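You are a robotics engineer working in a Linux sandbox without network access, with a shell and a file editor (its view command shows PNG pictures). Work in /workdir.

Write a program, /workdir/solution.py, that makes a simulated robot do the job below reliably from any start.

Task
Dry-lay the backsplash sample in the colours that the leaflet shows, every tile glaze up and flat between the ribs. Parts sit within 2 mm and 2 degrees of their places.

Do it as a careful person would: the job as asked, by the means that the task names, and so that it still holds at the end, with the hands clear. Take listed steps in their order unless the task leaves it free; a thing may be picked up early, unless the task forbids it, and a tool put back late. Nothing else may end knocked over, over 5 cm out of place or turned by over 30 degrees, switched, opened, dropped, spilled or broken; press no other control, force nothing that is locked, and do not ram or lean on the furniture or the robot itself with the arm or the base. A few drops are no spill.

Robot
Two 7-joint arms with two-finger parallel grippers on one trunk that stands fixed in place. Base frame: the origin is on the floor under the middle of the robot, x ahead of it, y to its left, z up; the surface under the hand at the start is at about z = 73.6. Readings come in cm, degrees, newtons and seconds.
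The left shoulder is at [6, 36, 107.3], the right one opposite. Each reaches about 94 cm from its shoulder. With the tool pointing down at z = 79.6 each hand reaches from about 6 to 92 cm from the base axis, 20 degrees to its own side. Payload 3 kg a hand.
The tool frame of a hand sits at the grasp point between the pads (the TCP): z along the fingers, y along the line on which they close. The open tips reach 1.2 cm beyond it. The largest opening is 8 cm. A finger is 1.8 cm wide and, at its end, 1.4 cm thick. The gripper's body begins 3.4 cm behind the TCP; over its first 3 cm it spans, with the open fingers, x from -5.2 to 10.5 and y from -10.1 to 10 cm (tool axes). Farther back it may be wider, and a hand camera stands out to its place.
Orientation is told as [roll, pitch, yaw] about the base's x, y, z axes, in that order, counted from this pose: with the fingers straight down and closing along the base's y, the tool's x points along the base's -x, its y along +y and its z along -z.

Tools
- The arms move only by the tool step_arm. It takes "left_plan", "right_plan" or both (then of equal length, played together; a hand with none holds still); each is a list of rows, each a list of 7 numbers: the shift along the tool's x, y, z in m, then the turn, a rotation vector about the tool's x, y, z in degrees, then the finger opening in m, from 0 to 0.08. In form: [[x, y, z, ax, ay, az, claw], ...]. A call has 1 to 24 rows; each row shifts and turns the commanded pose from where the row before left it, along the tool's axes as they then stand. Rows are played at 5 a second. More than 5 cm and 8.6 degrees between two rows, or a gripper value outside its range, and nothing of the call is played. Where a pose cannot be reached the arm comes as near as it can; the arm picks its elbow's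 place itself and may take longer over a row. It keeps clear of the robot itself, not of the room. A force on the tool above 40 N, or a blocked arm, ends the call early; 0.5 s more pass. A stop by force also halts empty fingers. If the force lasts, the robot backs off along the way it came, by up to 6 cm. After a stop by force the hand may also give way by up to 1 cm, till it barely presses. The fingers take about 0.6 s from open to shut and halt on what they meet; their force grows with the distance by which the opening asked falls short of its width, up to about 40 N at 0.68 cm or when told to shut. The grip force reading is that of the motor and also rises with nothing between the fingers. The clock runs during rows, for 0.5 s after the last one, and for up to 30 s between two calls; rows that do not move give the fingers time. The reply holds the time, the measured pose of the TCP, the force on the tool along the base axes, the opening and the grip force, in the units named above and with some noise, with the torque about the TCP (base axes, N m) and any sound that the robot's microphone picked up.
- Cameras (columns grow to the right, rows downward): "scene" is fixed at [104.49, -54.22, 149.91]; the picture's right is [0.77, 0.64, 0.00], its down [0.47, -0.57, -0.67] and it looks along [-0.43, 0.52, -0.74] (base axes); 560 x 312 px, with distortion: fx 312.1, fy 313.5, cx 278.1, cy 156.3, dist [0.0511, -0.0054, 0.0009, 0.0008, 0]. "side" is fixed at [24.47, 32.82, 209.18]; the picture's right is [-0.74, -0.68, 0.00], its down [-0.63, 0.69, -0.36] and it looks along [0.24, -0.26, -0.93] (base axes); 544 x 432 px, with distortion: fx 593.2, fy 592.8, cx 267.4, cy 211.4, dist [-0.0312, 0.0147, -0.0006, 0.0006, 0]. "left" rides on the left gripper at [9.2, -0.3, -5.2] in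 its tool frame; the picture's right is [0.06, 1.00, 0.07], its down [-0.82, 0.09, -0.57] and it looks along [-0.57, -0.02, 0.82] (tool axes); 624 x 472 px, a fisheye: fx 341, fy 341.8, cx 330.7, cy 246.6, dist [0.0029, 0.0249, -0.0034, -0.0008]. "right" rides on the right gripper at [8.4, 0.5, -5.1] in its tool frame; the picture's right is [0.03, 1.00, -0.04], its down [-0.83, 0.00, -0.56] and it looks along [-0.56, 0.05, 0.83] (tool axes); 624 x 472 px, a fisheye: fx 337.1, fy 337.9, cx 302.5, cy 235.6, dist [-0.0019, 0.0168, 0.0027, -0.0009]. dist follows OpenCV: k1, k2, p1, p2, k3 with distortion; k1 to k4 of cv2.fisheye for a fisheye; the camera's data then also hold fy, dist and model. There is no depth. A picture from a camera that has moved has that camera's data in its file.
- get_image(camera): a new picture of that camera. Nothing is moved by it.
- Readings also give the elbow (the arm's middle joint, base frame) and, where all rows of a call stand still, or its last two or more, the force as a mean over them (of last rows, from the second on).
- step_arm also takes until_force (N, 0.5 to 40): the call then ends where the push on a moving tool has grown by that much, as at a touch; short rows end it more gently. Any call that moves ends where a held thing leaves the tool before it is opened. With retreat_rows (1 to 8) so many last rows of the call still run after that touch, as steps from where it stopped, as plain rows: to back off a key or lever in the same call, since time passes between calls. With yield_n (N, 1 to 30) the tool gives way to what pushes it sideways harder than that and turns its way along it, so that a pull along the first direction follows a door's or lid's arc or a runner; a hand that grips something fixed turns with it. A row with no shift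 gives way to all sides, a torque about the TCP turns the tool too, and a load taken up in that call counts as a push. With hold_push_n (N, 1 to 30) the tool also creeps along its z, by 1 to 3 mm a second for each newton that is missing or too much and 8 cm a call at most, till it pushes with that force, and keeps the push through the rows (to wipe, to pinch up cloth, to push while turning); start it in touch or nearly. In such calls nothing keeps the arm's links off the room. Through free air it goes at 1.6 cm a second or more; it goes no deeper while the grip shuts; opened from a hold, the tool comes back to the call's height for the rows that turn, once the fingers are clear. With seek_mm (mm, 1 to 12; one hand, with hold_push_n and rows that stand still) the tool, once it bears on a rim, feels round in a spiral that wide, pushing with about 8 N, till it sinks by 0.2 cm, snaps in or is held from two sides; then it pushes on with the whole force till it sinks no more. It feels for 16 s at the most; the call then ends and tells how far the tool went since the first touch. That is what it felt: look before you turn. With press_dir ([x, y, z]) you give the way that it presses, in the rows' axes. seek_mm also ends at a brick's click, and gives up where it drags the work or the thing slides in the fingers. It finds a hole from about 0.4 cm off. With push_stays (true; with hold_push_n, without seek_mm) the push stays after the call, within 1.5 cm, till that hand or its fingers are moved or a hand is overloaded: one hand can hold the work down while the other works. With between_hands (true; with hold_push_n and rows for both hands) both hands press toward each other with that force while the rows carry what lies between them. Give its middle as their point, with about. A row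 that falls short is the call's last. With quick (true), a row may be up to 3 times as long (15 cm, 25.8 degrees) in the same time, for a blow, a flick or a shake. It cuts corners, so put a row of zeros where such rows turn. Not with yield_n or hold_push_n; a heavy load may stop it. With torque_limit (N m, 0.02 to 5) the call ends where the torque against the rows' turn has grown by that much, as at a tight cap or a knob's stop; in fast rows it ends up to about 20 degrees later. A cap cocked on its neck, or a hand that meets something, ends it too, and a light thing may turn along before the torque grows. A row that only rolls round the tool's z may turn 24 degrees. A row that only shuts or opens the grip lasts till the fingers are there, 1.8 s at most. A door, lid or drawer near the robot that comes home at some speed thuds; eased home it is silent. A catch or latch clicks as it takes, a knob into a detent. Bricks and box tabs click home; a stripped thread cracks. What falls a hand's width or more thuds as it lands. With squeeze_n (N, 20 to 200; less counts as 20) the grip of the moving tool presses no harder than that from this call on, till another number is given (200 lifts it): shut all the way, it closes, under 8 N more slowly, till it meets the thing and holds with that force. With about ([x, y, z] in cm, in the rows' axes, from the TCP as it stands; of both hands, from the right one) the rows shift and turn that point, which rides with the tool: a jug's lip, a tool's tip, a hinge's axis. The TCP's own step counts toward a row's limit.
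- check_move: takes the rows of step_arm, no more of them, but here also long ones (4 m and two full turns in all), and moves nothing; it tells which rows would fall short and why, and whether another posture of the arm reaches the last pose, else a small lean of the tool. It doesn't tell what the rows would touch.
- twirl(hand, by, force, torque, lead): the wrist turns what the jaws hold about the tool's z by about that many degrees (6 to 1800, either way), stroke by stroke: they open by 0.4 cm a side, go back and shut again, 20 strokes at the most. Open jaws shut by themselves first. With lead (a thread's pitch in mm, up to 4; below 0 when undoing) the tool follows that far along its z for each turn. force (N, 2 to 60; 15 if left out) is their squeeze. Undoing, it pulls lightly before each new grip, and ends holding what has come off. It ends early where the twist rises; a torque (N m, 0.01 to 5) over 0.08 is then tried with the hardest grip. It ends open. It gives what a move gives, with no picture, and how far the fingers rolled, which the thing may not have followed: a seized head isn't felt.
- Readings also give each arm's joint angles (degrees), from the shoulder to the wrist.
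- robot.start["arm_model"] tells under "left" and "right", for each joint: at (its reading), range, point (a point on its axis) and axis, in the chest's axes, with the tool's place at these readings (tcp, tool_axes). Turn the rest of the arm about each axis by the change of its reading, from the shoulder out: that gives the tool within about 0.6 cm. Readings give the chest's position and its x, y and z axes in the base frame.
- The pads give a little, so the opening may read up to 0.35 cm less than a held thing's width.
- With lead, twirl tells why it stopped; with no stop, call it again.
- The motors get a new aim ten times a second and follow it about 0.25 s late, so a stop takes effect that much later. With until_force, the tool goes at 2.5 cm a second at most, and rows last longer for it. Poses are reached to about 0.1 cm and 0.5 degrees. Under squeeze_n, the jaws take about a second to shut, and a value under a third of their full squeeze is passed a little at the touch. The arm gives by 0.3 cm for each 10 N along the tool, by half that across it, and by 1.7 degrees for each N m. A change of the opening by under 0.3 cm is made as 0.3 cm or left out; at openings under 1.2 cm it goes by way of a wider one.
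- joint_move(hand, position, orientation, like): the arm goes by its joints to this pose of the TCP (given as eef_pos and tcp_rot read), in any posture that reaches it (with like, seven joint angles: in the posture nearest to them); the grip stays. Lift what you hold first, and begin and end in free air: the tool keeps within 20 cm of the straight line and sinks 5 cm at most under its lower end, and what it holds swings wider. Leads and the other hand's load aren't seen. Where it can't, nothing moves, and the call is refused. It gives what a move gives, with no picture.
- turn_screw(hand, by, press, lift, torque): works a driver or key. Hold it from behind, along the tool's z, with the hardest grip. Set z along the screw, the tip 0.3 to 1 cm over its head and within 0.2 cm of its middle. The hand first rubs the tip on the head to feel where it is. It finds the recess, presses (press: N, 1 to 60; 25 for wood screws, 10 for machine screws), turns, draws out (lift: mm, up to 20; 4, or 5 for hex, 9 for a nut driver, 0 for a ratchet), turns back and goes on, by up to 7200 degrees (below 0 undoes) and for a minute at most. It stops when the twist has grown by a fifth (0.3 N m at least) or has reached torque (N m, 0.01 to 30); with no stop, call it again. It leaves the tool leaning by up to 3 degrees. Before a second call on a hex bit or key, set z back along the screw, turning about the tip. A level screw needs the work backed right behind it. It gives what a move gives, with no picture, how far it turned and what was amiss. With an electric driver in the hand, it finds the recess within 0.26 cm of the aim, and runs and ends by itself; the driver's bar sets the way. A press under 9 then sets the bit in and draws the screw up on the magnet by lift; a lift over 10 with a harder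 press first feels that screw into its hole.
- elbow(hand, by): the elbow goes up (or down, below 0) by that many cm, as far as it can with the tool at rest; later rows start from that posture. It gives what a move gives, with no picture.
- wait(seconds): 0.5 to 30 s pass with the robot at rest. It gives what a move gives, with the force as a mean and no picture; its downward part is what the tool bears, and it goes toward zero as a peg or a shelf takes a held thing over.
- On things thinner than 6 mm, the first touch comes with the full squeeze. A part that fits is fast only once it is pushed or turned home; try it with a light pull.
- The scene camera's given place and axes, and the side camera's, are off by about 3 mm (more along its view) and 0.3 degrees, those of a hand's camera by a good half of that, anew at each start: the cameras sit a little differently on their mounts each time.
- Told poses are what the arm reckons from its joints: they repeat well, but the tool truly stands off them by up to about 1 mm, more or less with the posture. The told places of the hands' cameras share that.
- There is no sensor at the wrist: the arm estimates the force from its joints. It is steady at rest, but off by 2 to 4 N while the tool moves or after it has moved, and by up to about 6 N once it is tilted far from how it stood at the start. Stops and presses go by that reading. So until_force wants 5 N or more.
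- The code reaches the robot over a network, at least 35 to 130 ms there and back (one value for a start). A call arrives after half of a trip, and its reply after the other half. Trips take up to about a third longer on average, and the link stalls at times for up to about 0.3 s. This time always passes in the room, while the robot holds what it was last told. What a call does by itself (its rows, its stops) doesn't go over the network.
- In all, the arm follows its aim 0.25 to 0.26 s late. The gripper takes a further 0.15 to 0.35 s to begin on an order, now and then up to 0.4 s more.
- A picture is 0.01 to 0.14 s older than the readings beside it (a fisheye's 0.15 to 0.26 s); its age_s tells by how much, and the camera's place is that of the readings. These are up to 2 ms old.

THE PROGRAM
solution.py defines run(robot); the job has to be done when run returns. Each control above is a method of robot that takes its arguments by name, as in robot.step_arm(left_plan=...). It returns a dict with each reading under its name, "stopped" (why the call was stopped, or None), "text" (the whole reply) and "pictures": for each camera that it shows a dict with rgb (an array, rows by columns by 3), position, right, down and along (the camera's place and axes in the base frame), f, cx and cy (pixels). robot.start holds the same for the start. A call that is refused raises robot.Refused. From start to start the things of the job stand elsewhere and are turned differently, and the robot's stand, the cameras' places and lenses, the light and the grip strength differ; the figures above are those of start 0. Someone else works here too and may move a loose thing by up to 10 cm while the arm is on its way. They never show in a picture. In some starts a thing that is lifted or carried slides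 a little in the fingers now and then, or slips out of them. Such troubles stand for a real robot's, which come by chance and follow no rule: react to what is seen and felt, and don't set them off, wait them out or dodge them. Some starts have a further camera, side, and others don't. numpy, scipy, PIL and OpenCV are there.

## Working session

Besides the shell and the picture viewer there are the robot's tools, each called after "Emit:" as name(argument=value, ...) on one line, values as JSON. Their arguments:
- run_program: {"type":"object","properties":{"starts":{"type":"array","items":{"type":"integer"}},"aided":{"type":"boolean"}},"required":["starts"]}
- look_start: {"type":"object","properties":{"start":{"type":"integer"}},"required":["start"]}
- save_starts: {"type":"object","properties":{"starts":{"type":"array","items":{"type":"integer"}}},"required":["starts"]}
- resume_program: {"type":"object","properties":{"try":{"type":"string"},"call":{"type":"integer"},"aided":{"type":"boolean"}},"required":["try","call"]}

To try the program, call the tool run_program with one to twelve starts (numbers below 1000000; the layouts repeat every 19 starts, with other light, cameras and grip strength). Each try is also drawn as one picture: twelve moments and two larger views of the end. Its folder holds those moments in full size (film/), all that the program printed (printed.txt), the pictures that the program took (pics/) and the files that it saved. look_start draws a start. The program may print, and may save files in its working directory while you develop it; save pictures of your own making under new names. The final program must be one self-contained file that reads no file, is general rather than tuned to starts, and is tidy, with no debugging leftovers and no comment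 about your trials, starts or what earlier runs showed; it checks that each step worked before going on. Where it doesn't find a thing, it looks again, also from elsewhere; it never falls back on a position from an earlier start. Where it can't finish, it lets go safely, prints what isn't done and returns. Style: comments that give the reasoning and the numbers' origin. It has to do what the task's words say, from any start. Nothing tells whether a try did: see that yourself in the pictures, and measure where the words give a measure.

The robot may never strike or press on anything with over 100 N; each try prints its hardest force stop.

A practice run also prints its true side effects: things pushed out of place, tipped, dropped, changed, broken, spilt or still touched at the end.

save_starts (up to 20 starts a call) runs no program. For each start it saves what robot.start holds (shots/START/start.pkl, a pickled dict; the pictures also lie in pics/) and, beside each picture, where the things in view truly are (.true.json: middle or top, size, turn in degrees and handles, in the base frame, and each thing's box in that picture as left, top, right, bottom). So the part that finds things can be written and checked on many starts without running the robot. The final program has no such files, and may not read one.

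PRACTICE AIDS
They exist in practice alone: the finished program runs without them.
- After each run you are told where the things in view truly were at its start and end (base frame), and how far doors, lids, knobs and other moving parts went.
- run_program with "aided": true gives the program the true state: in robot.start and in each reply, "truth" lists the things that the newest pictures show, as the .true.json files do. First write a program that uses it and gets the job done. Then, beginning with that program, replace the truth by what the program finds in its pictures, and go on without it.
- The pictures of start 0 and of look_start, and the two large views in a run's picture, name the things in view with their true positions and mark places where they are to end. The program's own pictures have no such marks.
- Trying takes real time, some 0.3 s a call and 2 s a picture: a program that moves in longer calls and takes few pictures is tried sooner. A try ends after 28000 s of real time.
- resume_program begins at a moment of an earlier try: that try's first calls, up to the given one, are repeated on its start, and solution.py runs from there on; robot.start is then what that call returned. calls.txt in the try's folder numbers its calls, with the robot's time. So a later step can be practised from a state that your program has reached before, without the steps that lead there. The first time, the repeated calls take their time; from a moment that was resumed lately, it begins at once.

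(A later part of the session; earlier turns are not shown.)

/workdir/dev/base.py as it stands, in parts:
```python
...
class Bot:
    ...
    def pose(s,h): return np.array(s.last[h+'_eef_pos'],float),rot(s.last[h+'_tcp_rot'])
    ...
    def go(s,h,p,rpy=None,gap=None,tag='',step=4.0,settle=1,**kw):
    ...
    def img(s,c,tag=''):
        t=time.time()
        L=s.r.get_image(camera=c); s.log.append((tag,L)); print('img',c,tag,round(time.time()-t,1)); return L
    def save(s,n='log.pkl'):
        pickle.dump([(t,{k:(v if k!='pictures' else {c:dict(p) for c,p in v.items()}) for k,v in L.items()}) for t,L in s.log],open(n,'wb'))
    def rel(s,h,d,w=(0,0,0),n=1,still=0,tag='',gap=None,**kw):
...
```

```bash
cd /workdir; cat dev/base.py > solution.py; cat >> solution.py <<'E'
import builtins
_f=open('detail.txt','w')
def print(*a): builtins.print(*a,file=_f,flush=True)
say=builtins.print
POCK=[('black',1.75,2,90),('black',1.75,0,90),('black',1.75,-2,90),
('yellow',0,1.5,0),('green',1,1,90),('white',.5,2.5,0),('white',-.5,.5,0),('green',-1,2,90),
('blue',0,-1.5,0),('green',.5,-.5,0),('white',1,-2,90),('green',-.5,-2.5,0),('white',-1,-1,90),
('red',-1.75,1.5,90),('red',-1.75,-1.5,90)]
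def run(robot):
    b=Bot(robot)
    try: work(robot,b)
    finally: b.save()
def work(robot,b):
    SG={'left':1,'right':-1}
    for h in SG:
        b.go(h,[58,17*SG[h],104],[0,0,0],settle=2); L=b.img(h,'first')
        B=[t for t in L['truth'] if 'board' in t['name']]
        if B: board=B[0]
    c=np.array(board['centre'][:2]); a=board['yaw']+90; s=board['size'][0]/31.3; z0=board['foot_top_z'][0]
    Rb=Rot.from_euler('z',a,degrees=True).as_matrix()
    W=lambda x,y,z: Rb@[x,y,z]+[*c,z0]
    park=lambda h: b.go(h,[45,38*SG[h],98],[0,0,0])
    park('right')
    tiles={}; floor={}
    for h,g in SG.items():
        for tag,p,r in [('survey',(3,27*g,24),(0,0,0)),('survey',(8,16*g,22),(0,0,0)),('leaf',(13,3*g,27),(0,-33,0)),('cal',(0,3*g,14),(0,0,0)),('cal',(0,0,12),(0,0,-90*g)),('cal',(-2,3*g,10),(0,0,-170*g)),('cal',(-2,6*g,6),(0,0,-90*g)),('cal',(0,3*g,6),(0,0,0))]:
            b.go(h,W(*p),[r[0],r[1],r[2]+a],settle=2); L=b.img(h,tag)
            for t in L['truth']:
                if 'tile' in t['name']: tiles[(t['name'],round(t['centre'][0]/3),round(t['centre'][1]/3))]=t
        b.go(h,W(-5*s,[0,10,-5][g]*s,3.6),[0,0,a],gap=0); L=b.rel(h,[0,0,-2],n=12,until_force=6,tag='touch'); floor[h]=L[h+'_eef_pos'][2]
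        b.rel(h,[0,0,8],n=2,gap=8); park(h)
    tiles=list(tiles.values()); cur=None
    for k,(col,u,v,pa) in enumerate(POCK):
        P=W(u*5*s,v*5*s,0)
        opts=[(max(np.hypot(*(np.array(t['centre'][:2])-[6,36*g])),np.hypot(*(P[:2]-[6,36*g]))),i,h) for i,t in enumerate(tiles) if col in t['name'] for h,g in SG.items()]
        if not opts or min(opts)[0]>79.3: continue
        _,i,h=min(opts); t=tiles.pop(i); g=SG[h]
        if cur and cur!=h: park(cur)
        cur=h
        near=lambda L,p: min([q for q in L['truth'] if q['name']==t['name']] or [dict(t,centre=[0,0,0])],key=lambda q:np.linalg.norm(np.array(q['centre'][:2])-p[:2]))
        for _ in range(3):
            yaw=(t['yaw']+45)%90-45 if 'square' in t['name'] else (t['yaw']+45*g+90)%180-90-45*g
            T=np.array(t['centre']); top=t['foot_top_z'][1]
            b.go(h,[*T[:2],z0+7],[0,0,yaw],gap=8,settle=2); L=b.img(h,f'pre{k}')
            t2=near(L,T)
            if np.linalg.norm(np.array(t2['centre'])-T)<0.25: break
            say('MOVED',t,t2); t=t2
        if t['centre'][0]==0: continue
        zg=floor[h]-0.04-0.3+(0 if abs(t['foot_top_z'][0]-z0)<.15 else t['foot_top_z'][0]-z0)
        b.go(h,[*T[:2],zg+0.7],[0,0,yaw],gap=t['size'][1]+0.35)
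        b.go(h,[*T[:2],zg],[0,0,yaw],until_force=6,settle=0)
        if b.last['stopped']: say(k,'blocked',round(b.pose(h)[0][2]-zg,2))
        L=b.rel(h,[0,0,0],gap=0,tag='shut'); d=zg+.3-b.pose(h)[0][2]
        def inhand(tag):
            L=b.img(h,tag); p,R=b.pose(h); q=near(L,p)
            return [float(x) for x in np.round(R.T@(np.array(q['centre'])-p),1)],q['tilt']
        b.go(h,[*T[:2],floor[h]+2.8],[0,0,yaw],settle=2); st=[b.last['stopped']]; i1=inhand(f'held{k}')
        ya=a-g*pa
        b.go(h,[*P[:2],floor[h]+2.8],[0,0,ya],settle=2); st.append(b.last['stopped']); i2=inhand(f'hover{k}')
        b.go(h,[*P[:2],floor[h]+1.65*s-d+0.15],[0,0,ya],until_force=6); st.append(b.last['stopped']);i3=inhand(f'low{k}')
        b.go(h,[*P[:2],floor[h]+1.15*s],[0,0,ya],until_force=6); i4=inhand(f'in{k}')
        if any(st) or np.abs(np.array(i1[0])-i2[0]).max()>.15 or i1[1] or i2[1]: say(k,col,h,'d',round(d,2),i1,i2,i3,[x and x[:110] for x in st],b.last[h+'_finger_gap'])
        b.rel(h,[0,0,0],gap=t['size'][1]+0.6)
        b.go(h,[*P[:2],z0+7],[0,0,ya],settle=2); L=b.img(h,f'after{k}'); q=near(L,P)
        print('RESULT',k,col,d,i1,i2,i3,i4,q)
E
cp solution.py dev/collect1.py
```

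```text
(no output)
```

Emit:
run_program(starts=[1,3,10,14,15,17], aided=true)

```text
start 1: the program ran to its end; ended at 299 s after 274 calls; force stops 0; side effects: bs tile6 is still touched; picture: runs/006_start1/film.png
truly, at the start (base frame, cm): black border tile middle [80.2, -13.1, 75.9], turned 76.0 degrees; black border tile middle [80.3, 2.3, 75.9], turned -80.0 degrees; black border tile middle [79.2, 12.7, 75.9], turned -136.0 degrees; green oblong tile middle [59.5, -30.6, 75.9], turned 31.0 degrees; white oblong tile middle [71.2, -28.0, 75.9], turned 174.0 degrees; yellow square tile middle [64.3, 33.7, 75.9], turned -94.0 degrees; white oblong tile middle [69.7, 20.3, 75.9], turned -177.0 degrees; green oblong tile middle [72.6, -21.1, 75.9], turned -9.0 degrees; white oblong tile middle [55.9, 27.6, 75.9], turned -175.0 degrees; green oblong tile middle [59.8, -22.5, 75.9], turned 9.0 degrees; blue square tile middle [64.8, -35.6, 75.9], turned 152.0 degrees; green oblong tile middle [58.0, 19.8, 75.9], turned 4.0 degrees; white oblong tile middle [68.3, 26.9, 75.9], turned -175.0 degrees; red border tile middle [80.5, -29.7, 75.9], turned 82.0 degrees; red border tile middle [77.9, 29.7, 75.9], turned 93.0 degrees; ribbed backer board middle [63.5, -0.8, 76.2], turned -87.0 degrees
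truly, at the end (base frame, cm): black border tile middle [71.4, 1.8, 77.1], turned 92.0 degrees; black border tile middle [79.5, 4.2, 75.9], turned -81.0 degrees; black border tile middle [71.0, 11.8, 77.1], turned 92.0 degrees; green oblong tile middle [57.8, -12.4, 77.6], turned 48.0 degrees; white oblong tile middle [67.9, -8.3, 77.1], turned -88.0 degrees; yellow square tile middle [63.9, 35.9, 75.9], turned -95.0 degrees; white oblong tile middle [53.4, -3.1, 79.8], turned 92.0 degrees; green oblong tile middle [64.4, -0.9, 77.4], turned 2.0 degrees; white oblong tile middle [64.8, 14.1, 77.1], turned -178.0 degrees; green oblong tile middle [49.2, -11.4, 76.4], turned 10.0 degrees; blue square tile middle [62.9, -5.9, 77.1], turned -178.0 degrees; green oblong tile middle [67.5, 6.7, 77.1], turned -88.0 degrees; white oblong tile middle [67.7, 29.0, 75.9], turned -176.0 degrees; red border tile middle [55.3, -9.1, 78.5], turned 89.0 degrees; red border tile middle [53.7, 8.9, 77.1], turned 92.0 degrees; ribbed backer board middle [62.6, 1.6, 76.2], turned -88.0 degrees
3 yellow left d 0.33 ([0.2, -0.1, 4.6], 0) ([-2.4, 26.9, 4.6], 0) ([-2.4, 26.8, 3.3], 0) ['stopped in row 3 (left hand): the held thing left the tool; the commanded pose is now the measured one', None, None] 0.0
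4 green left d 0.32 ([0.1, 0.0, 1.4], 1) ([-0.0, 0.0, 1.4], 0) ([0.0, 0.0, 1.4], 0) [None, None, None] 4.61
5 white left d 0.26 ([0.0, -0.1, 1.5], 0) ([0.0, 0.0, 1.5], 1) ([0.0, -0.0, 1.5], 0) [None, None, None] 4.61
6 white left d 0.21 ([0.1, -0.0, 4.6], 0) ([-5.0, 9.9, 3.4], 0) ([-5.0, 9.9, 2.3], 0) ['stopped in row 3 (left hand): the held thing left the tool; the commanded pose is now the measured one', None, None] 0.0
7 green right d 0.34 ([-0.0, -0.0, 1.5], 0) ([5.2, -2.5, 2.9], 0) ([5.0, -10.0, 2.2], 0) [None, 'stopped in row 6 (right hand): the held thing left the tool; the commanded pose is now the measured one', None] 0.0
8 blue right d 0.28 ([-0.0, 0.0, 1.5], 0) ([0.0, -0.0, 1.5], 0) ([0.0, -0.0, 1.5], 1) [None, None, 'stopped in row 1 (right hand): the force on the tool changed by as much as was asked; the commanded pose now l'] 4.58
9 green right d 0.27 ([0.0, -0.1, 1.5], 0) ([0.1, -0.0, 1.7], 9) ([0.0, 0.0, 1.7], 9) [None, None, 'stopped in row 1 (right hand): the force on the tool changed by as much as was asked; the commanded pose now l'] 4.59
10 white right d 0.3 ([-0.1, 0.0, 1.5], 1) ([0.0, 0.0, 1.5], 1) ([-0.0, 0.0, 1.5], 0) [None, None, None] 4.61
11 green right d 0.22 ([-0.0, 0.0, 1.6], 1) ([-0.0, 0.0, 1.5], 1) ([-0.0, -0.0, 1.6], 1) [None, None, 'stopped in row 1 (right hand): the force on the tool changed by as much as was asked; the commanded pose now l'] 4.61
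12 white left d 0.28 ([-0.0, -0.0, 1.4], 1) ([-0.1, 0.0, 1.4], 9) ([-0.1, 0.0, 1.4], 9) [None, None, 'stopped in row 1 (left hand): the force on the tool changed by as much as was asked; the commanded pose now li'] 4.61
13 red left d 0.23 ([0.0, 0.0, 1.5], 1) ([0.0, -0.0, 1.5], 0) ([0.0, -0.0, 1.5], 0) [None, None, None] 2.1
14 red right d 0.32 ([-0.0, -0.0, 1.5], 0) ([-0.0, -0.0, 1.5], 1) ([0.0, 0.0, 1.5], 0) [None, None, 'stopped in row 1 (right hand): the force on the tool changed by as much as was asked; the commanded pose now l'] 2.1

start 3: the program ran to its end; ended at 318 s after 290 calls; force stops 1, the hardest at 47 N; side effects: none; picture: runs/006_start3/film.png
truly, at the start (base frame, cm): black border tile middle [76.7, 4.1, 74.8], turned 66.0 degrees; black border tile middle [74.3, 14.6, 74.8], turned 77.0 degrees; black border tile middle [73.1, 25.5, 74.8], turned 85.0 degrees; green oblong tile middle [65.5, 34.5, 74.8], turned -176.0 degrees; white oblong tile middle [66.1, 41.4, 74.8], turned -163.0 degrees; yellow square tile middle [57.6, 47.0, 74.8], turned -98.0 degrees; white oblong tile middle [57.6, -13.4, 74.8], turned 178.0 degrees; green oblong tile middle [68.7, -12.4, 74.8], turned -176.0 degrees; white oblong tile middle [52.6, 40.5, 74.8], turned -176.0 degrees; green oblong tile middle [53.0, 33.6, 74.8], turned 19.0 degrees; blue square tile middle [61.4, -20.3, 74.8], turned -86.0 degrees; green oblong tile middle [68.2, -4.2, 74.8], turned 3.0 degrees; white oblong tile middle [54.6, -5.4, 74.8], turned -180.0 degrees; red border tile middle [76.6, -10.1, 74.8], turned 93.0 degrees; red border tile middle [73.7, 40.5, 74.8], turned 91.0 degrees; ribbed backer board middle [59.9, 14.0, 75.0], turned -86.0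 degrees
truly, at the end (base frame, cm): black border tile middle [76.4, 6.4, 74.8], turned 64.0 degrees; black border tile middle [68.3, 14.8, 75.9], turned 94.0 degrees; black border tile middle [67.6, 24.4, 75.9], turned 95.0 degrees; green oblong tile middle [64.3, 19.3, 75.9], turned 94.0 degrees; white oblong tile middle [57.3, 16.5, 75.9], turned -176.0 degrees; yellow square tile middle [59.3, 21.4, 75.9], turned -86.0 degrees; white oblong tile middle [55.5, 9.1, 75.9], turned -86.0 degrees; green oblong tile middle [62.4, 12.0, 75.9], turned -176.0 degrees; white oblong tile middle [61.3, 26.3, 75.9], turned -176.0 degrees; green oblong tile middle [54.4, 23.4, 75.9], turned -86.0 degrees; blue square tile middle [60.4, 7.1, 75.9], turned -86.0 degrees; green oblong tile middle [68.2, -4.1, 74.8], turned 3.0 degrees; white oblong tile middle [65.4, 5.0, 75.9], turned 95.0 degrees; red border tile middle [52.0, 6.4, 75.9], turned 94.0 degrees; red border tile middle [73.8, 40.7, 74.8], turned 89.0 degrees; ribbed backer board middle [59.9, 14.2, 75.0], turned -86.0 degrees
1 black left d 0.35 ([-0.0, 0.0, 1.4], 1) ([-0.0, 0.0, 1.5], 0) ([-0.1, 0.0, 1.4], 0) [None, None, None] 2.04
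2 black left d 0.04 ([1.9, -1.2, 4.4], 0) ([0.7, 7.4, 4.5], 0) ([0.8, 7.5, 3.5], 0) [None, None, None] 0.0
5 white left d 0.23 ([0.0, -0.1, 1.6], 1) ([0.1, -0.0, 1.5], 0) ([0.1, -0.1, 1.5], 0) [None, None, None] 4.45
7 green left d 0.31 ([0.1, -0.1, 1.4], 1) ([-0.1, 0.0, 1.5], 0) ([-0.1, 0.0, 1.5], 0) [None, None, None] 4.45
8 blue right d 0.32 ([0.1, 0.1, 1.5], 1) ([0.1, 0.0, 1.5], 1) ([0.1, 0.0, 1.5], 1) [None, None, None] 4.43
10 white left d 0.29 ([-0.0, -0.1, 1.5], 1) ([-0.2, -0.0, 1.5], 0) ([-0.2, -0.0, 1.5], 0) [None, None, None] 4.45
11 blocked 1.23
11 green right d -0.94 ([-0.0, 0.1, 4.6], 0) ([-4.8, 9.9, 3.6], 0) ([-4.8, 9.8, 3.4], 0) [None, None, None] 0.0
13 red left d 0.31 ([0.2, 0.1, 4.6], 0) ([18.5, 24.2, 4.6], 0) ([18.5, 24.1, 3.2], 0) ['stopped in row 3 (left hand): the held thing left the tool; the commanded pose is now the measured one', None, None] 0.0

start 10: the program ran to its end; ended at 334 s after 293 calls; force stops 0; side effects: none; picture: runs/006_start10/film.png
truly, at the start (base frame, cm): black border tile middle [77.4, -10.1, 76.0], turned 118.0 degrees; black border tile middle [77.7, 3.6, 76.0], turned -111.0 degrees; black border tile middle [79.6, 18.6, 76.0], turned -75.0 degrees; green oblong tile middle [55.5, -23.2, 76.0], turned 179.0 degrees; white oblong tile middle [70.2, 25.4, 76.0], turned 173.0 degrees; yellow square tile middle [64.7, 41.0, 76.0], turned 11.0 degrees; white oblong tile middle [68.0, -21.5, 76.0], turned -171.0 degrees; green oblong tile middle [57.6, 25.2, 76.0], turned 172.0 degrees; white oblong tile middle [66.9, -15.5, 76.0], turned -170.0 degrees; green oblong tile middle [68.4, 32.9, 76.0], turned -173.0 degrees; blue square tile middle [57.2, -29.4, 76.0], turned -176.0 degrees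; green oblong tile middle [56.7, 33.3, 76.0], turned 179.0 degrees; white oblong tile middle [55.0, -15.6, 76.0], turned 168.0 degrees; red border tile middle [78.2, -24.8, 76.0], turned 69.0 degrees; red border tile middle [80.0, 32.5, 76.0], turned 99.0 degrees; orange crew t-shirt middle [59.9, -51.7, 78.6], its own corners (two of the hem, then the upper outer ends) [[50.6, -52.3, 74.6], [61.0, -50.0, 74.4], [51.6, -64.5, 75.5], [53.2, -45.6, 74.4]], the middle of its top edge [70.9, -55.2, 74.7], 12% lying open
truly, at the end (base frame, cm): black border tile middle [70.7, 4.8, 77.2], turned 89.0 degrees; black border tile middle [70.6, -5.2, 77.2], turned -91.0 degrees; black border tile middle [70.9, 14.9, 77.2], turned -91.0 degrees; green oblong tile middle [55.6, -23.1, 76.0], turned 179.0 degrees; white oblong tile middle [64.7, 17.4, 77.2], turned 179.0 degrees; yellow square tile middle [62.0, 12.5, 77.2], turned -1.0 degrees; white oblong tile middle [68.1, -21.4, 76.0], turned -171.0 degrees; green oblong tile middle [67.0, 9.9, 77.2], turned 89.0 degrees; white oblong tile middle [67.0, -15.4, 76.0], turned -170.0 degrees; green oblong tile middle [64.4, 2.4, 77.2], turned 179.0 degrees; blue square tile middle [57.4, -29.3, 76.0], turned -176.0 degrees; green oblong tile middle [57.0, 15.0, 77.2], turned 89.0 degrees; white oblong tile middle [56.8, 0.0, 77.2], turned -91.0 degrees; red border tile middle [53.2, 12.6, 77.2], turned 89.0 degrees; red border tile middle [53.1, -2.5, 77.2], turned 89.0 degrees; ribbed backer board middle [61.9, 4.9, 76.3], turned -91.0 degrees
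0 black left d 0.27 ([-0.0, 0.0, 1.5], 1) ([-0.0, 0.0, 1.5], 0) ([-0.0, 0.0, 1.5], 0) [None, None, None] 2.13
1 black right d 0.22 ([0.0, -0.0, 1.5], 0) ([-0.1, -0.1, 1.5], 1) ([-0.1, -0.1, 1.5], 0) [None, None, None] 2.13
2 black left d 0.34 ([-0.0, 0.0, 1.5], 0) ([0.0, 0.1, 1.5], 1) ([0.0, -0.0, 1.5], 0) [None, None, None] 2.13
6 blocked 0.29
6 white right d 0.01 ([-0.1, 0.0, 4.6], 0) ([-5.1, 10.0, 3.4], 0) ([-5.0, 10.0, 2.4], 0) [None, None, None] 0.0
8 blocked 0.32
8 blue right d -0.03 ([-0.0, 0.1, 4.5], 0) ([3.9, -26.8, 4.6], 0) ([4.1, -26.8, 3.6], 0) [None, None, None] 0.0
10 blocked 0.3
10 white right d -0.0 ([-0.0, 0.1, 4.6], 0) ([10.2, -0.4, 4.5], 0) ([10.2, -0.5, 3.7], 0) [None, None, None] 0.0
11 blocked 0.33
11 green right d -0.04 ([-0.1, 0.1, 4.5], 0) ([-5.0, 10.1, 3.3], 0) ([-5.1, 10.1, 2.5], 0) [None, None, None] 0.0
13 red right d 0.23 ([-0.1, -0.1, 1.5], 1) ([-0.1, -0.1, 1.5], 1) ([-0.0, -0.1, 1.5], 1) [None, None, None] 2.13
14 red left d 0.35 ([-0.0, 0.0, 1.4], 1) ([-0.0, 0.0, 1.5], 1) ([-0.1, 0.0, 1.4], 0) [None, None, None] 2.13

start 14: the program ran to its end; ended at 253 s after 225 calls; force stops 0; side effects: none; picture: runs/006_start14/film.png
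truly, at the start (base frame, cm): black border tile middle [81.0, -28.7, 75.5], turned -88.0 degrees; black border tile middle [82.5, -12.9, 75.5], turned 71.0 degrees; black border tile middle [82.7, -1.1, 75.5], turned 90.0 degrees; green oblong tile middle [77.5, 16.4, 75.5], turned 9.0 degrees; white oblong tile middle [71.5, -34.3, 75.5], turned 180.0 degrees; yellow square tile middle [71.8, 22.6, 75.5], turned -46.0 degrees; white oblong tile middle [63.1, 15.2, 75.5], turned 166.0 degrees; green oblong tile middle [57.3, -40.9, 75.5], turned 172.0 degrees; white oblong tile middle [76.1, 7.6, 75.5], turned 12.0 degrees; green oblong tile middle [69.8, -43.7, 75.5], turned -21.0 degrees; blue square tile middle [61.6, -49.0, 75.5], turned -168.0 degrees; green oblong tile middle [58.3, -32.9, 75.5], turned 168.0 degrees; white oblong tile middle [63.0, 7.7, 75.5], turned -8.0 degrees; red border tile middle [80.7, -43.7, 75.5], turned -114.0 degrees; red border tile middle [85.5, 15.1, 75.5], turned 73.0 degrees; ribbed backer board middle [66.6, -12.9, 75.8], turned -95.0 degrees
truly, at the end (base frame, cm): black border tile middle [76.5, -3.6, 76.7], turned -95.0 degrees; black border tile middle [82.5, -12.9, 75.5], turned 71.0 degrees; black border tile middle [82.7, -1.1, 75.5], turned 90.0 degrees; green oblong tile middle [77.5, 16.4, 75.5], turned 9.0 degrees; white oblong tile middle [70.3, -0.4, 76.7], turned 175.0 degrees; yellow square tile middle [67.3, -5.3, 76.7], turned -95.0 degrees; white oblong tile middle [70.8, -23.6, 76.7], turned -95.0 degrees; green oblong tile middle [72.2, -8.3, 76.7], turned -96.0 degrees; white oblong tile middle [61.1, -17.6, 76.7], turned -95.0 degrees; green oblong tile middle [62.5, -2.3, 76.7], turned 85.0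 degrees; blue square tile middle [65.9, -20.6, 76.7], turned 175.0 degrees; green oblong tile middle [68.9, -15.7, 76.7], turned 175.0 degrees; white oblong tile middle [64.4, -10.2, 76.7], turned -5.0 degrees; red border tile middle [58.4, -4.5, 76.7], turned -95.0 degrees; red border tile middle [85.5, 15.1, 75.5], turned 73.0 degrees; ribbed backer board middle [66.6, -12.9, 75.8], turned -95.0 degrees
0 black right d 0.26 ([-0.1, 0.0, 1.6], 1) ([-0.0, -0.1, 1.6], 1) ([-0.1, -0.0, 1.6], 1) [None, None, None] 2.15
4 green right d 0.31 ([0.0, 0.0, 1.5], 0) ([0.2, -0.0, 1.6], 0) ([0.1, -0.1, 1.6], 0) [None, None, None] 4.73
7 green right d 0.3 ([-0.0, -0.1, 1.6], 1) ([0.1, -0.1, 1.6], 1) ([0.1, -0.1, 1.6], 0) [None, None, None] 4.73
9 green right d 0.28 ([-0.1, -0.0, 1.6], 1) ([-0.0, -0.0, 1.5], 0) ([-0.0, 0.0, 1.5], 1) [None, None, None] 4.73
10 white right d 0.28 ([0.0, -0.1, 1.6], 1) ([0.2, -0.1, 1.6], 1) ([0.2, -0.1, 1.6], 1) [None, None, None] 4.73
13 red right d 0.27 ([-0.0, -0.0, 1.6], 1) ([-0.1, -0.1, 1.6], 1) ([-0.1, -0.0, 1.5], 1) [None, None, None] 2.16

start 15: the program ran to its end; ended at 257 s after 226 calls; force stops 0; side effects: none; picture: runs/006_start15/film.png
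truly, at the start (base frame, cm): black border tile middle [83.7, -14.1, 76.0], turned -80.0 degrees; black border tile middle [84.7, -0.1, 76.0], turned -120.0 degrees; black border tile middle [83.4, 10.3, 76.0], turned 129.0 degrees; green oblong tile middle [62.8, 23.9, 76.0], turned 175.0 degrees; white oblong tile middle [76.2, -30.1, 76.0], turned -163.0 degrees; yellow square tile middle [69.0, 31.2, 76.0], turned -59.0 degrees; white oblong tile middle [62.4, 17.2, 76.0], turned 1.0 degrees; green oblong tile middle [62.5, -25.0, 76.0], turned -1.0 degrees; white oblong tile middle [74.3, -22.3, 76.0], turned 177.0 degrees; green oblong tile middle [74.4, 23.2, 76.0], turned 172.0 degrees; blue square tile middle [69.8, -37.2, 76.0], turned -150.0 degrees; green oblong tile middle [63.4, -31.6, 76.0], turned 8.0 degrees; white oblong tile middle [73.5, 17.0, 76.0], turned 171.0 degrees; red border tile middle [84.6, -32.6, 76.0], turned -92.0 degrees; red border tile middle [85.4, 22.3, 76.0], turned 87.0 degrees; ribbed backer board middle [68.4, -3.0, 76.3], turned -89.0 degrees
truly, at the end (base frame, cm): black border tile middle [83.7, -14.1, 76.0], turned -80.0 degrees; black border tile middle [84.7, -0.1, 76.0], turned -120.0 degrees; black border tile middle [83.4, 10.3, 76.0], turned 129.0 degrees; green oblong tile middle [73.1, 2.0, 77.2], turned 92.0 degrees; white oblong tile middle [73.5, -12.5, 77.2], turned -88.0 degrees; yellow square tile middle [68.2, 4.3, 77.2], turned -89.0 degrees; white oblong tile middle [70.5, 9.2, 77.2], turned 2.0 degrees; green oblong tile middle [70.9, -5.4, 77.2], turned 1.0 degrees; white oblong tile middle [65.9, -0.6, 77.2], turned -179.0 degrees; green oblong tile middle [63.2, 6.6, 77.2], turned 92.0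 degrees; blue square tile middle [68.6, -10.3, 77.2], turned -179.0 degrees; green oblong tile middle [66.2, -15.2, 77.2], turned 2.0 degrees; white oblong tile middle [63.7, -8.0, 77.2], turned 91.0 degrees; red border tile middle [59.7, 4.1, 77.2], turned -89.0 degrees; red border tile middle [85.4, 22.3, 76.0], turned 87.0 degrees; ribbed backer board middle [68.4, -3.0, 76.3], turned -89.0 degrees
4 green left d 0.37 ([0.0, -0.0, 1.4], 1) ([0.1, 0.0, 1.4], 1) ([0.1, -0.0, 1.4], 1) [None, None, None] 4.5
5 white left d 0.3 ([0.0, 0.0, 1.5], 1) ([0.0, -0.0, 1.5], 0) ([-0.0, 0.0, 1.5], 0) [None, None, None] 4.5
6 white right d 0.33 ([0.0, -0.0, 1.4], 1) ([0.0, -0.1, 1.4], 0) ([0.0, -0.0, 1.4], 0) [None, None, None] 4.5
9 green right d 0.29 ([-0.1, -0.0, 1.4], 1) ([-0.1, -0.0, 1.5], 0) ([-0.1, 0.0, 1.4], 0) [None, None, None] 4.5

start 17: the program ran to its end; ended at 306 s after 277 calls; force stops 0; side effects: none; picture: runs/006_start17/film.png
truly, at the start (base frame, cm): black border tile middle [77.6, -10.5, 75.6], turned 78.0 degrees; black border tile middle [78.2, 2.9, 75.6], turned 80.0 degrees; black border tile middle [81.4, 14.6, 75.6], turned -107.0 degrees; green oblong tile middle [56.3, -16.0, 75.6], turned 177.0 degrees; white oblong tile middle [68.9, -23.8, 75.6], turned 177.0 degrees; yellow square tile middle [65.3, 39.8, 75.6], turned 154.0 degrees; white oblong tile middle [55.9, -23.2, 75.6], turned 177.0 degrees; green oblong tile middle [59.5, 25.5, 75.6], turned 177.0 degrees; white oblong tile middle [69.2, -16.6, 75.6], turned -168.0 degrees; green oblong tile middle [72.0, 33.4, 75.6], turned -175.0 degrees; blue square tile middle [62.3, -31.0, 75.6], turned 93.0 degrees; green oblong tile middle [57.9, 34.1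, 75.6], turned 176.0 degrees; white oblong tile middle [70.7, 24.9, 75.6], turned 169.0 degrees; red border tile middle [78.0, -24.3, 75.6], turned 100.0 degrees; red border tile middle [81.3, 32.6, 75.6], turned 97.0 degrees; orange crew t-shirt middle [59.4, -52.1, 78.2], its own corners (two of the hem, then the upper outer ends) [[50.0, -52.4, 74.2], [60.5, -50.3, 74.0], [50.7, -64.5, 75.1], [52.9, -45.8, 74.0]], the middle of its top edge [70.3, -55.8, 74.3], 12% lying open
truly, at the end (base frame, cm): black border tile middle [71.7, 4.1, 76.8], turned 87.0 degrees; black border tile middle [78.2, 2.9, 75.6], turned 80.0 degrees; black border tile middle [72.2, 14.2, 76.8], turned -93.0 degrees; green oblong tile middle [59.8, -7.8, 76.8], turned 177.0 degrees; white oblong tile middle [60.6, 7.2, 76.8], turned 177.0 degrees; yellow square tile middle [63.4, 12.0, 76.8], turned 177.0 degrees; white oblong tile middle [67.4, -5.6, 76.8], turned -93.0 degrees; green oblong tile middle [68.2, 9.3, 76.8], turned 87.0 degrees; white oblong tile middle [57.7, -0.2, 76.8], turned -93.0 degrees; green oblong tile middle [65.3, 2.0, 76.8], turned 177.0 degrees; blue square tile middle [62.6, -2.9, 76.8], turned 87.0 degrees; green oblong tile middle [58.5, 14.8, 76.8], turned 87.0 degrees; white oblong tile middle [66.1, 16.9, 76.8], turned 177.0 degrees; red border tile middle [54.6, 12.5, 76.8], turned 87.0 degrees; red border tile middle [53.9, -2.4, 76.8], turned 87.0 degrees; ribbed backer board middle [63.0, 4.6, 75.9], turned -93.0 degrees
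0 blocked 0.04
1 black right d 0.25 ([0.1, 0.0, 1.5], 1) ([0.1, 0.0, 1.5], 1) ([0.0, 0.1, 1.5], 1) [None, None, None] 2.11
5 white left d 0.29 ([0.0, -0.0, 1.5], 1) ([0.1, 0.0, 1.6], 0) ([0.1, 0.0, 1.5], 0) [None, None, None] 4.65
13 red right d 0.3 ([-0.0, 0.0, 1.6], 0) ([0.0, 0.0, 1.5], 1) ([0.0, 0.1, 1.5], 1) [None, None, None] 2.11
```

```bash
cd /workdir; ls runs; df -h . | tail -1
```

```text
002_start0
004_start0
005_start1
006_start1
006_start10
006_start14
006_start15
006_start17
006_start3
/dev/vda        252G  2.4G   79G   3% /
```

```bash
cd /workdir; python3 - <<'E'
import sys; sys.path.insert(0,'dev')
from cam import *
for st in (1,3,10):
    L=pickle.load(open(f'runs/006_start{st}/log.pkl','rb'))
    prev=None;tm=0
    for t,r in L:
        tm=r.get('time_s',tm)
        if r['pictures']:
            B=[(q['centre'],q['yaw']) for q in r['truth'] if 'board' in q['name']]
            if B and B!=prev: print(st,t,tm,B); prev=B
            if st==3 and t in('pre2','held2','after1'): print(t,tm,[(q['centre'],q['yaw']) for q in r['truth'] if 'black' in q['name']])
        for k in r:
            if 'sound' in k or 'hear' in k or 'micro' in k: print(st,t,tm,k,r[k])
E
grep -B7 -A3 "left the tool" runs/006_start1/detail.txt | cut -c1-190 | head -42; grep -A7 "pre2 " runs/006_start3/detail.txt | cut -c1-190; grep -h "above\|N)" runs/006_start3/detail.txt | cut -c1-350
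```

```text
1 start 0.0 [([63.5, -0.8, 76.2], -87.0)]
1 pre0 66.9 [([67.9, -0.6, 75.2], -87.0)]
1 hover3 112.8 [([63.5, -0.8, 76.2], -87.0)]
1 hover4 128.0 [([67.9, -0.6, 75.2], -87.0)]
1 pre5 136.2 [([63.5, -0.8, 76.2], -87.0)]
1 pre6 149.9 [([67.9, -0.6, 75.2], -87.0)]
1 hover6 157.1 [([63.5, -0.8, 76.2], -87.0)]
1 pre9 203.8 [([67.9, -0.6, 75.2], -87.0)]
1 hover9 210.8 [([63.5, -0.7, 76.2], -87.0)]
1 pre10 218.3 [([67.9, -0.6, 75.2], -87.0)]
1 pre11 234.9 [([63.5, -0.7, 76.2], -87.0)]
1 pre12 251.4 [([67.9, -0.6, 75.2], -87.0)]
1 hover12 259.7 [([63.5, -0.7, 76.2], -87.0)]
1 pre13 267.8 [([67.9, -0.6, 75.2], -87.0)]
1 hover13 275.3 [([63.5, -0.7, 76.2], -87.0)]
1 hover14 293.7 [([62.6, 1.6, 76.2], -88.0)]
3 start 0.0 [([59.9, 14.0, 75.0], -86.0)]
3 pre0 70.0 [([64.1, 14.3, 74.0], -86.0)]
after1 95.7 [([76.7, 4.1, 74.8], 66.0), ([68.3, 14.6, 75.9], 94.0), ([67.6, 24.2, 75.9], 94.0)]
pre2 97.6 [([76.7, 4.1, 74.8], 66.0), ([68.3, 14.6, 75.9], 94.0), ([67.6, 24.2, 75.9], 94.0)]
held2 102.7 [([76.4, 6.3, 74.8], 64.0), ([68.3, 14.6, 75.9], 94.0), ([67.6, 24.2, 75.9], 94.0)]
3 hover3 120.6 [([59.9, 14.0, 75.0], -86.0)]
3 pre4 127.7 [([64.1, 14.3, 74.0], -86.0)]
3 hover5 152.7 [([59.9, 14.0, 75.0], -86.0)]
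3 held6 165.1 [([64.1, 14.3, 74.0], -86.0)]
3 hover6 167.6 [([59.9, 14.0, 75.0], -86.0)]
3 pre9 210.2 [([64.1, 14.3, 74.0], -86.0)]
3 hover9 217.8 [([59.9, 14.0, 75.0], -86.0)]
3 hover10 238.8 [([64.1, 14.3, 74.0], -86.0)]
3 held11 255.7 [([64.1, 14.4, 74.0], -86.0)]
3 hover11 257.4 [([59.9, 14.2, 75.0], -86.0)]
3 pre14 305.1 [([64.1, 14.4, 74.0], -86.0)]
3 hover14 312.9 [([59.9, 14.2, 75.0], -86.0)]
10 first 1.6 [([61.8, 5.0, 76.3], -91.0)]
10 leaf 42.1 [([66.2, 4.9, 75.2], -91.0)]
10 cal 44.2 [([61.8, 5.0, 76.3], -91.0)]
10 hover0 75.1 [([66.2, 4.9, 75.2], -91.0)]
10 hover3 131.4 [([61.8, 5.0, 76.3], -91.0)]
10 hover4 147.4 [([66.2, 4.9, 75.2], -91.0)]
10 hover5 163.0 [([61.8, 5.0, 76.3], -91.0)]
10 pre6 173.8 [([66.2, 4.9, 75.2], -91.0)]
10 hover6 181.6 [([61.8, 5.0, 76.3], -91.0)]
10 pre10 249.7 [([66.2, 4.9, 75.2], -91.0)]
10 after10 263.4 [([66.3, 4.9, 75.2], -91.0)]
10 hover11 274.2 [([61.9, 4.9, 76.3], -91.0)]
RESULT 1 black 0.2499999999999858 ([0.0, -0.0, 1.5], 0) ([0.0, -0.0, 1.6], 0) ([0.0, 0.0, 1.6], 0) ([0.0, 0.0, 1.6], 0) {'name': 'black border tile', 'centre': [72.2, -0.4, 77.1], 'size': [9
 right [ 45 -38  98] [0, 0, 0] -> 103.4 [44.96, -37.95, 97.97] [0.0, 0.0, -0.2] F [0.2, 0.5, -0.1] gap 2.78 0.0 None [] 2.5
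 left [64.3 33.7 82.3] [0, 0, -4.0] -> 105.7 [64.27, 33.69, 82.31] [-0.3, -0.2, -4.0] F [-0.8, 0.2, -0.1] gap 7.97 0.2 None [] 1.5
img left pre3 1.5
 left [64.3  33.7  78.08] [0, 0, -4.0] -> 107.0 [64.31, 33.75, 78.13] [0.3, 0.3, -3.9] F [-0.2, 0.2, -0.2] gap 5.07 0.0 None [] 0.8
 left [64.3  33.7  77.38] [0, 0, -4.0] -> 107.8 [64.38, 33.69, 77.35] [0.2, -0.1, -3.9] F [-0.3, 0.9, 1.1] gap 5.07 0.1 None [] 0.6
shut left rel [0, 0, 0] (0, 0, 0) {} -> 109.3 [64.3, 33.67, 77.35] [0.2, -0.2, -3.9] F [-1.2, -0.8, 1.2] [0.02, -0.19, -0.05] gap 4.58 40.4 None []
 left [64.3  33.7  80.52] [0, 0, -4.0] -> 110.4 [64.35, 33.7, 80.49] [-0.2, 0.1, -3.9] F [-0.2, 0.6, -0.2] gap 3.58 0.0 stopped in row 3 (left hand): the held thing left the tool; the comman
img left held3 0.8
 left [63.11  6.67 80.52] [0, 0, 3.0] -> 112.8 [63.13, 6.61, 80.54] [0.0, -0.1, 3.1] F [-0.6, 1.3, -0.5] gap 0.0 30.8 None [] 1.5
img left hover3 0.9
--
img left after5 0.7
RESULT 5 white 0.2599999999999909 ([0.0, -0.1, 1.5], 0) ([0.0, 0.0, 1.5], 1) ([0.0, -0.0, 1.5], 0) ([0.0, -0.0, 1.5], 0) {'name': 'white oblong tile', 'centre': [65.3, 11.7, 77.1], 'size': [
 left [68.3 26.9 82.3] [0, 0, 5.0] -> 149.9 [68.41, 26.85, 82.33] [0.3, -0.2, 4.6] F [-0.1, 0.5, -0.3] gap 8.0 0.2 None [] 1.1
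img left pre6 0.6
 left [68.3  26.9  78.08] [0, 0, 5.0] -> 151.1 [68.22, 26.85, 78.04] [-0.1, 0.1, 5.2] F [0.1, 0.5, 0.3] gap 4.99 0.0 None [] 0.8
 left [68.3  26.9  77.38] [0, 0, 5.0] -> 151.9 [68.42, 26.97, 77.47] [-0.1, 0.1, 5.2] F [-0.7, 1.6, 1.0] gap 4.99 0.0 None [] 0.5
shut left rel [0, 0, 0] (0, 0, 0) {} -> 153.6 [68.41, 26.96, 77.47] [-0.2, 0.1, 4.8] F [0.1, 1.7, 0.5] [-0.21, 0.0, -0.04] gap 4.61 39.4 None []
 left [68.3  26.9  80.52] [0, 0, 5.0] -> 154.7 [68.22, 26.82, 80.51] [0.3, 0.0, 5.3] F [-0.4, 1.0, -0.4] gap 3.62 0.0 stopped in row 3 (left hand): the held thing left the tool; the commande
img left held6 0.7
 left [60.88  1.56 80.52] [0, 0, 3.0] -> 157.1 [60.87, 1.57, 80.47] [0.1, 0.2, 3.0] F [-1.7, 1.2, -0.1] gap 0.0 30.7 None [] 1.4
img left hover6 0.6
--
 right [ 59.5 -30.6  82.3] [0, 0, 31.0] -> 167.4 [59.51, -30.62, 82.31] [0.2, -0.2, 31.0] F [-0.5, 0.9, 0.8] gap 8.0 0.1 None [] 1.5
img right pre7 0.8
 right [ 59.5  -30.6   78.13] [0, 0, 31.0] -> 168.6 [59.49, -30.63, 78.18] [-0.1, 0.2, 31.0] F [0.1, 1.2, 0.0] gap 4.99 0.0 None [] 0.7
 right [ 59.5  -30.6   77.43] [0, 0, 31.0] -> 169.5 [59.52, -30.63, 77.38] [-0.1, 0.2, 31.0] F [0.9, 0.9, -0.4] gap 4.99 0.1 None [] 0.5
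shut right rel [0, 0, 0] (0, 0, 0) {} -> 171.1 [59.52, -30.63, 77.39] [-0.1, 0.2, 31.0] F [1.0, 0.9, -0.1] [-0.2, 0.09, 0.13] gap 4.61 39.8 None []
 right [ 59.5  -30.6   80.57] [0, 0, 31.0] -> 172.3 [59.47, -30.51, 80.59] [0.0, -0.2, 31.0] F [0.4, 1.1, -0.7] gap 4.61 40.2 None [] 1.3
img right held7 0.7
 right [58.    8.89 80.57] [0, 0, 93.0] -> 174.1 [58.69, -7.95, 80.54] [0.1, 0.1, 66.5] F [-1.7, 1.4, -0.8] gap 0.0 23.4 stopped in row 6 (right hand): the held thing left the tool; the comm
img right hover7 0.7
 right [58.    8.89 79.22] [0, 0, 93.0] -> 181.7 [57.97, 8.89, 79.26] [0.0, 0.3, 92.7] F [0.0, 0.6, -1.3] gap 0.0 30.8 None [] 4.7
img right low7 0.8
img left pre2 0.7
 left [76.7   4.1  76.92] [0, 0, -114.0] -> 99.4 [76.76, 4.07, 76.97] [-0.1, -0.2, -114.0] F [0.6, -0.6, -1.1] gap 2.48 0.0 None [] 1.3
 left [76.7   4.1  76.22] [0, 0, -114.0] -> 100.3 [76.72, 4.08, 76.49] [0.0, -0.2, -114.0] F [2.1, 0.2, 2.3] gap 2.46 0.1 None [] 1.1
shut left rel [0, 0, 0] (0, 0, 0) {} -> 101.5 [76.67, 4.11, 76.48] [0.0, -0.1, -114.0] F [0.4, 1.1, 3.9] [0.04, -0.05, 0.03] gap 0.0 16.0 None []
 left [76.7   4.1  79.36] [0, 0, -114.0] -> 102.7 [76.69, 4.1, 79.16] [0.0, -0.2, -114.0] F [0.1, 0.4, 0.2] gap 0.0 15.9 None [] 1.1
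img left held2 0.8
 left [68.96  4.99 79.36] [0, 0, -86.0] -> 104.6 [69.01, 5.06, 79.32] [0.2, 0.2, -85.9] F [-0.6, 0.6, -2.1] gap 0.0 15.8 None [] 1.2
img left hover2 0.9
```

View /workdir/runs/006_start1/film.png

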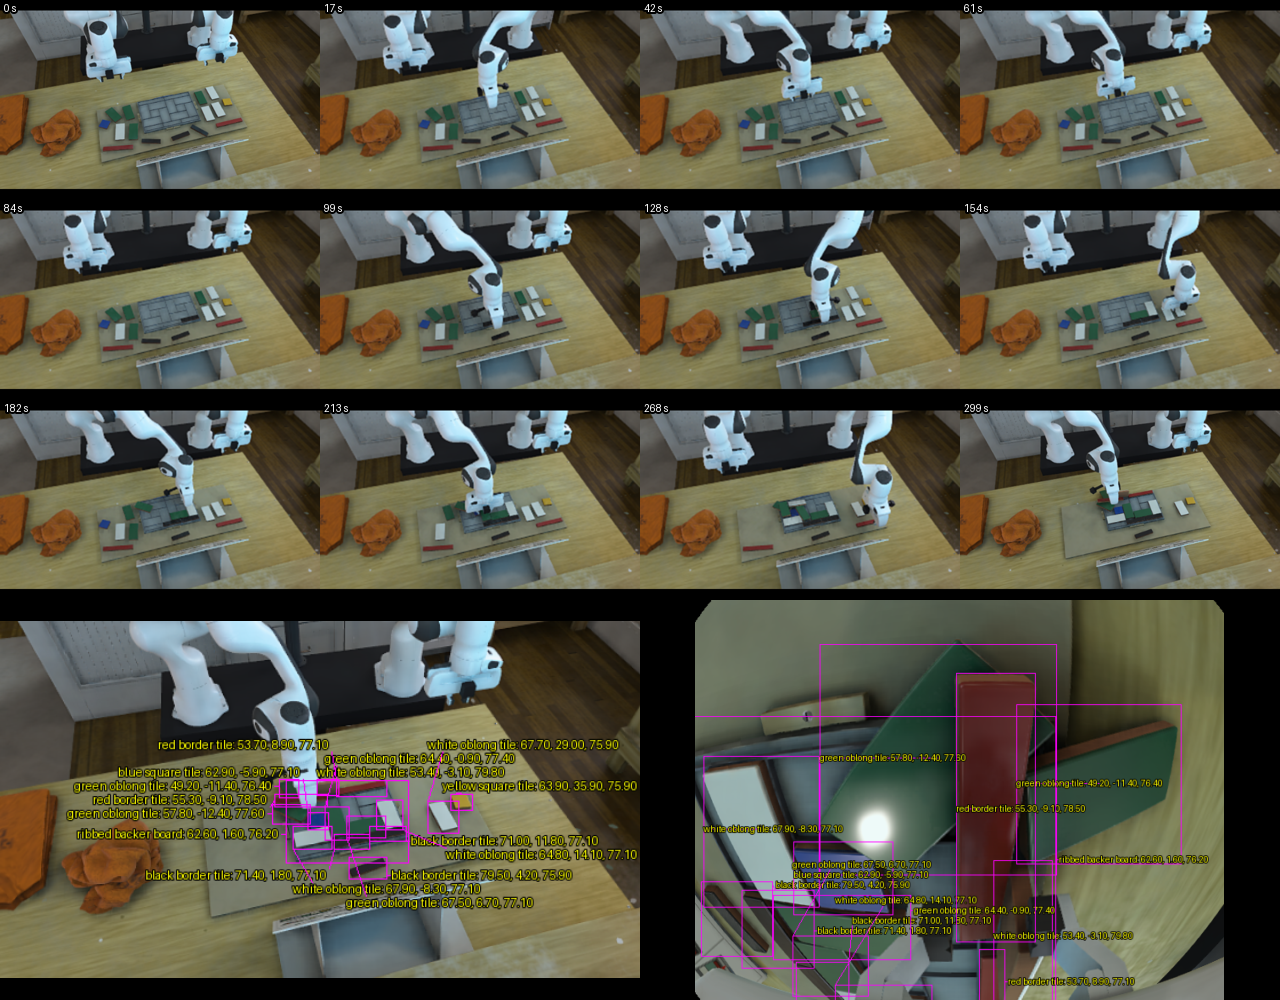

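```bash
cd /workdir; python3 - <<'E'
import sys; sys.path.insert(0,'dev')
from cam import *
ims=[]
for st in (1,3,10,14,15,17):
    L=pickle.load(open(f'runs/006_start{st}/log.pkl','rb'))
    seen={}
    for t,r in L:
        if r['pictures']:
            for q in r['truth']:
                if 'tile' not in q['name'] and 'shirt' not in q['name'] and q['centre'][0]<112 and abs(q['centre'][1])<60: seen.setdefault(q['name'],q)
    print(st,[(n,q['centre'],q.get('size'),q.get('yaw'),q.get('foot_top_z')) for n,q in seen.items()])
    ims.append([list(r['pictures'].values())[0]['rgb'][::-1,::-1] for t,r in L if t=='leaf' and r['pictures']][1])
save('a.png',np.vstack([np.hstack(ims[j:j+3]) for j in range(0,6,3)]))
E
```

```text
1 [('ribbed backer board', [63.5, -0.8, 76.2], [31.2, 21.3, 1.7], -87.0, [75.3, 77.0]), ('leaflet', [97.7, 0.7, 88.1], [44.0, 20.2, 27.8], -88.0, [74.2, 102.0]), ('tiling kit board', [67.9, -0.6, 75.2], [76.6, 32.2, 1.9], -87.0, [74.2, 76.1])]
3 [('ribbed backer board', [59.9, 14.0, 75.0], [30.1, 20.5, 1.6], -86.0, [74.2, 75.8]), ('leaflet', [92.4, 20.0, 85.5], [39.3, 18.0, 24.8], -87.0, [73.1, 97.9]), ('tiling kit board', [64.1, 14.3, 74.0], [73.9, 31.0, 1.8], -86.0, [73.1, 74.9])]
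10 [('ribbed backer board', [61.8, 5.0, 76.3], [31.5, 21.5, 1.7], -91.0, [75.4, 77.1]), ('tiling kit board', [66.2, 4.9, 75.2], [77.4, 32.5, 1.9], -91.0, [74.3, 76.2]), ('leaflet', [95.4, 7.1, 86.6], [39.2, 18.0, 24.7], -88.0, [74.3, 99.0])]
14 [('ribbed backer board', [66.6, -12.9, 75.8], [32.0, 21.8, 1.7], -95.0, [74.9, 76.6]), ('leaflet', [99.3, -14.2, 86.9], [41.8, 19.2, 26.4], -94.0, [73.7, 100.1]), ('tiling kit board', [71.1, -13.3, 74.7], [78.6, 33.0, 2.0], -95.0, [73.7, 75.7])]
15 [('ribbed backer board', [68.4, -3.0, 76.3], [30.5, 20.7, 1.6], -89.0, [75.4, 77.1]), ('tiling kit board', [72.7, -2.9, 75.3], [74.8, 31.4, 1.9], -89.0, [74.3, 76.2]), ('leaflet', [101.0, 0.3, 88.3], [44.4, 20.4, 28.0], -86.0, [74.3, 102.4])]
17 [('ribbed backer board', [63.0, 4.6, 75.9], [31.3, 21.3, 1.7], -93.0, [75.0, 76.7]), ('leaflet', [95.7, 3.9, 87.5], [43.2, 19.8, 27.3], -93.0, [73.9, 101.2]), ('tiling kit board', [67.4, 4.4, 74.8], [76.9, 32.3, 1.9], -93.0, [73.9, 75.8])]
```

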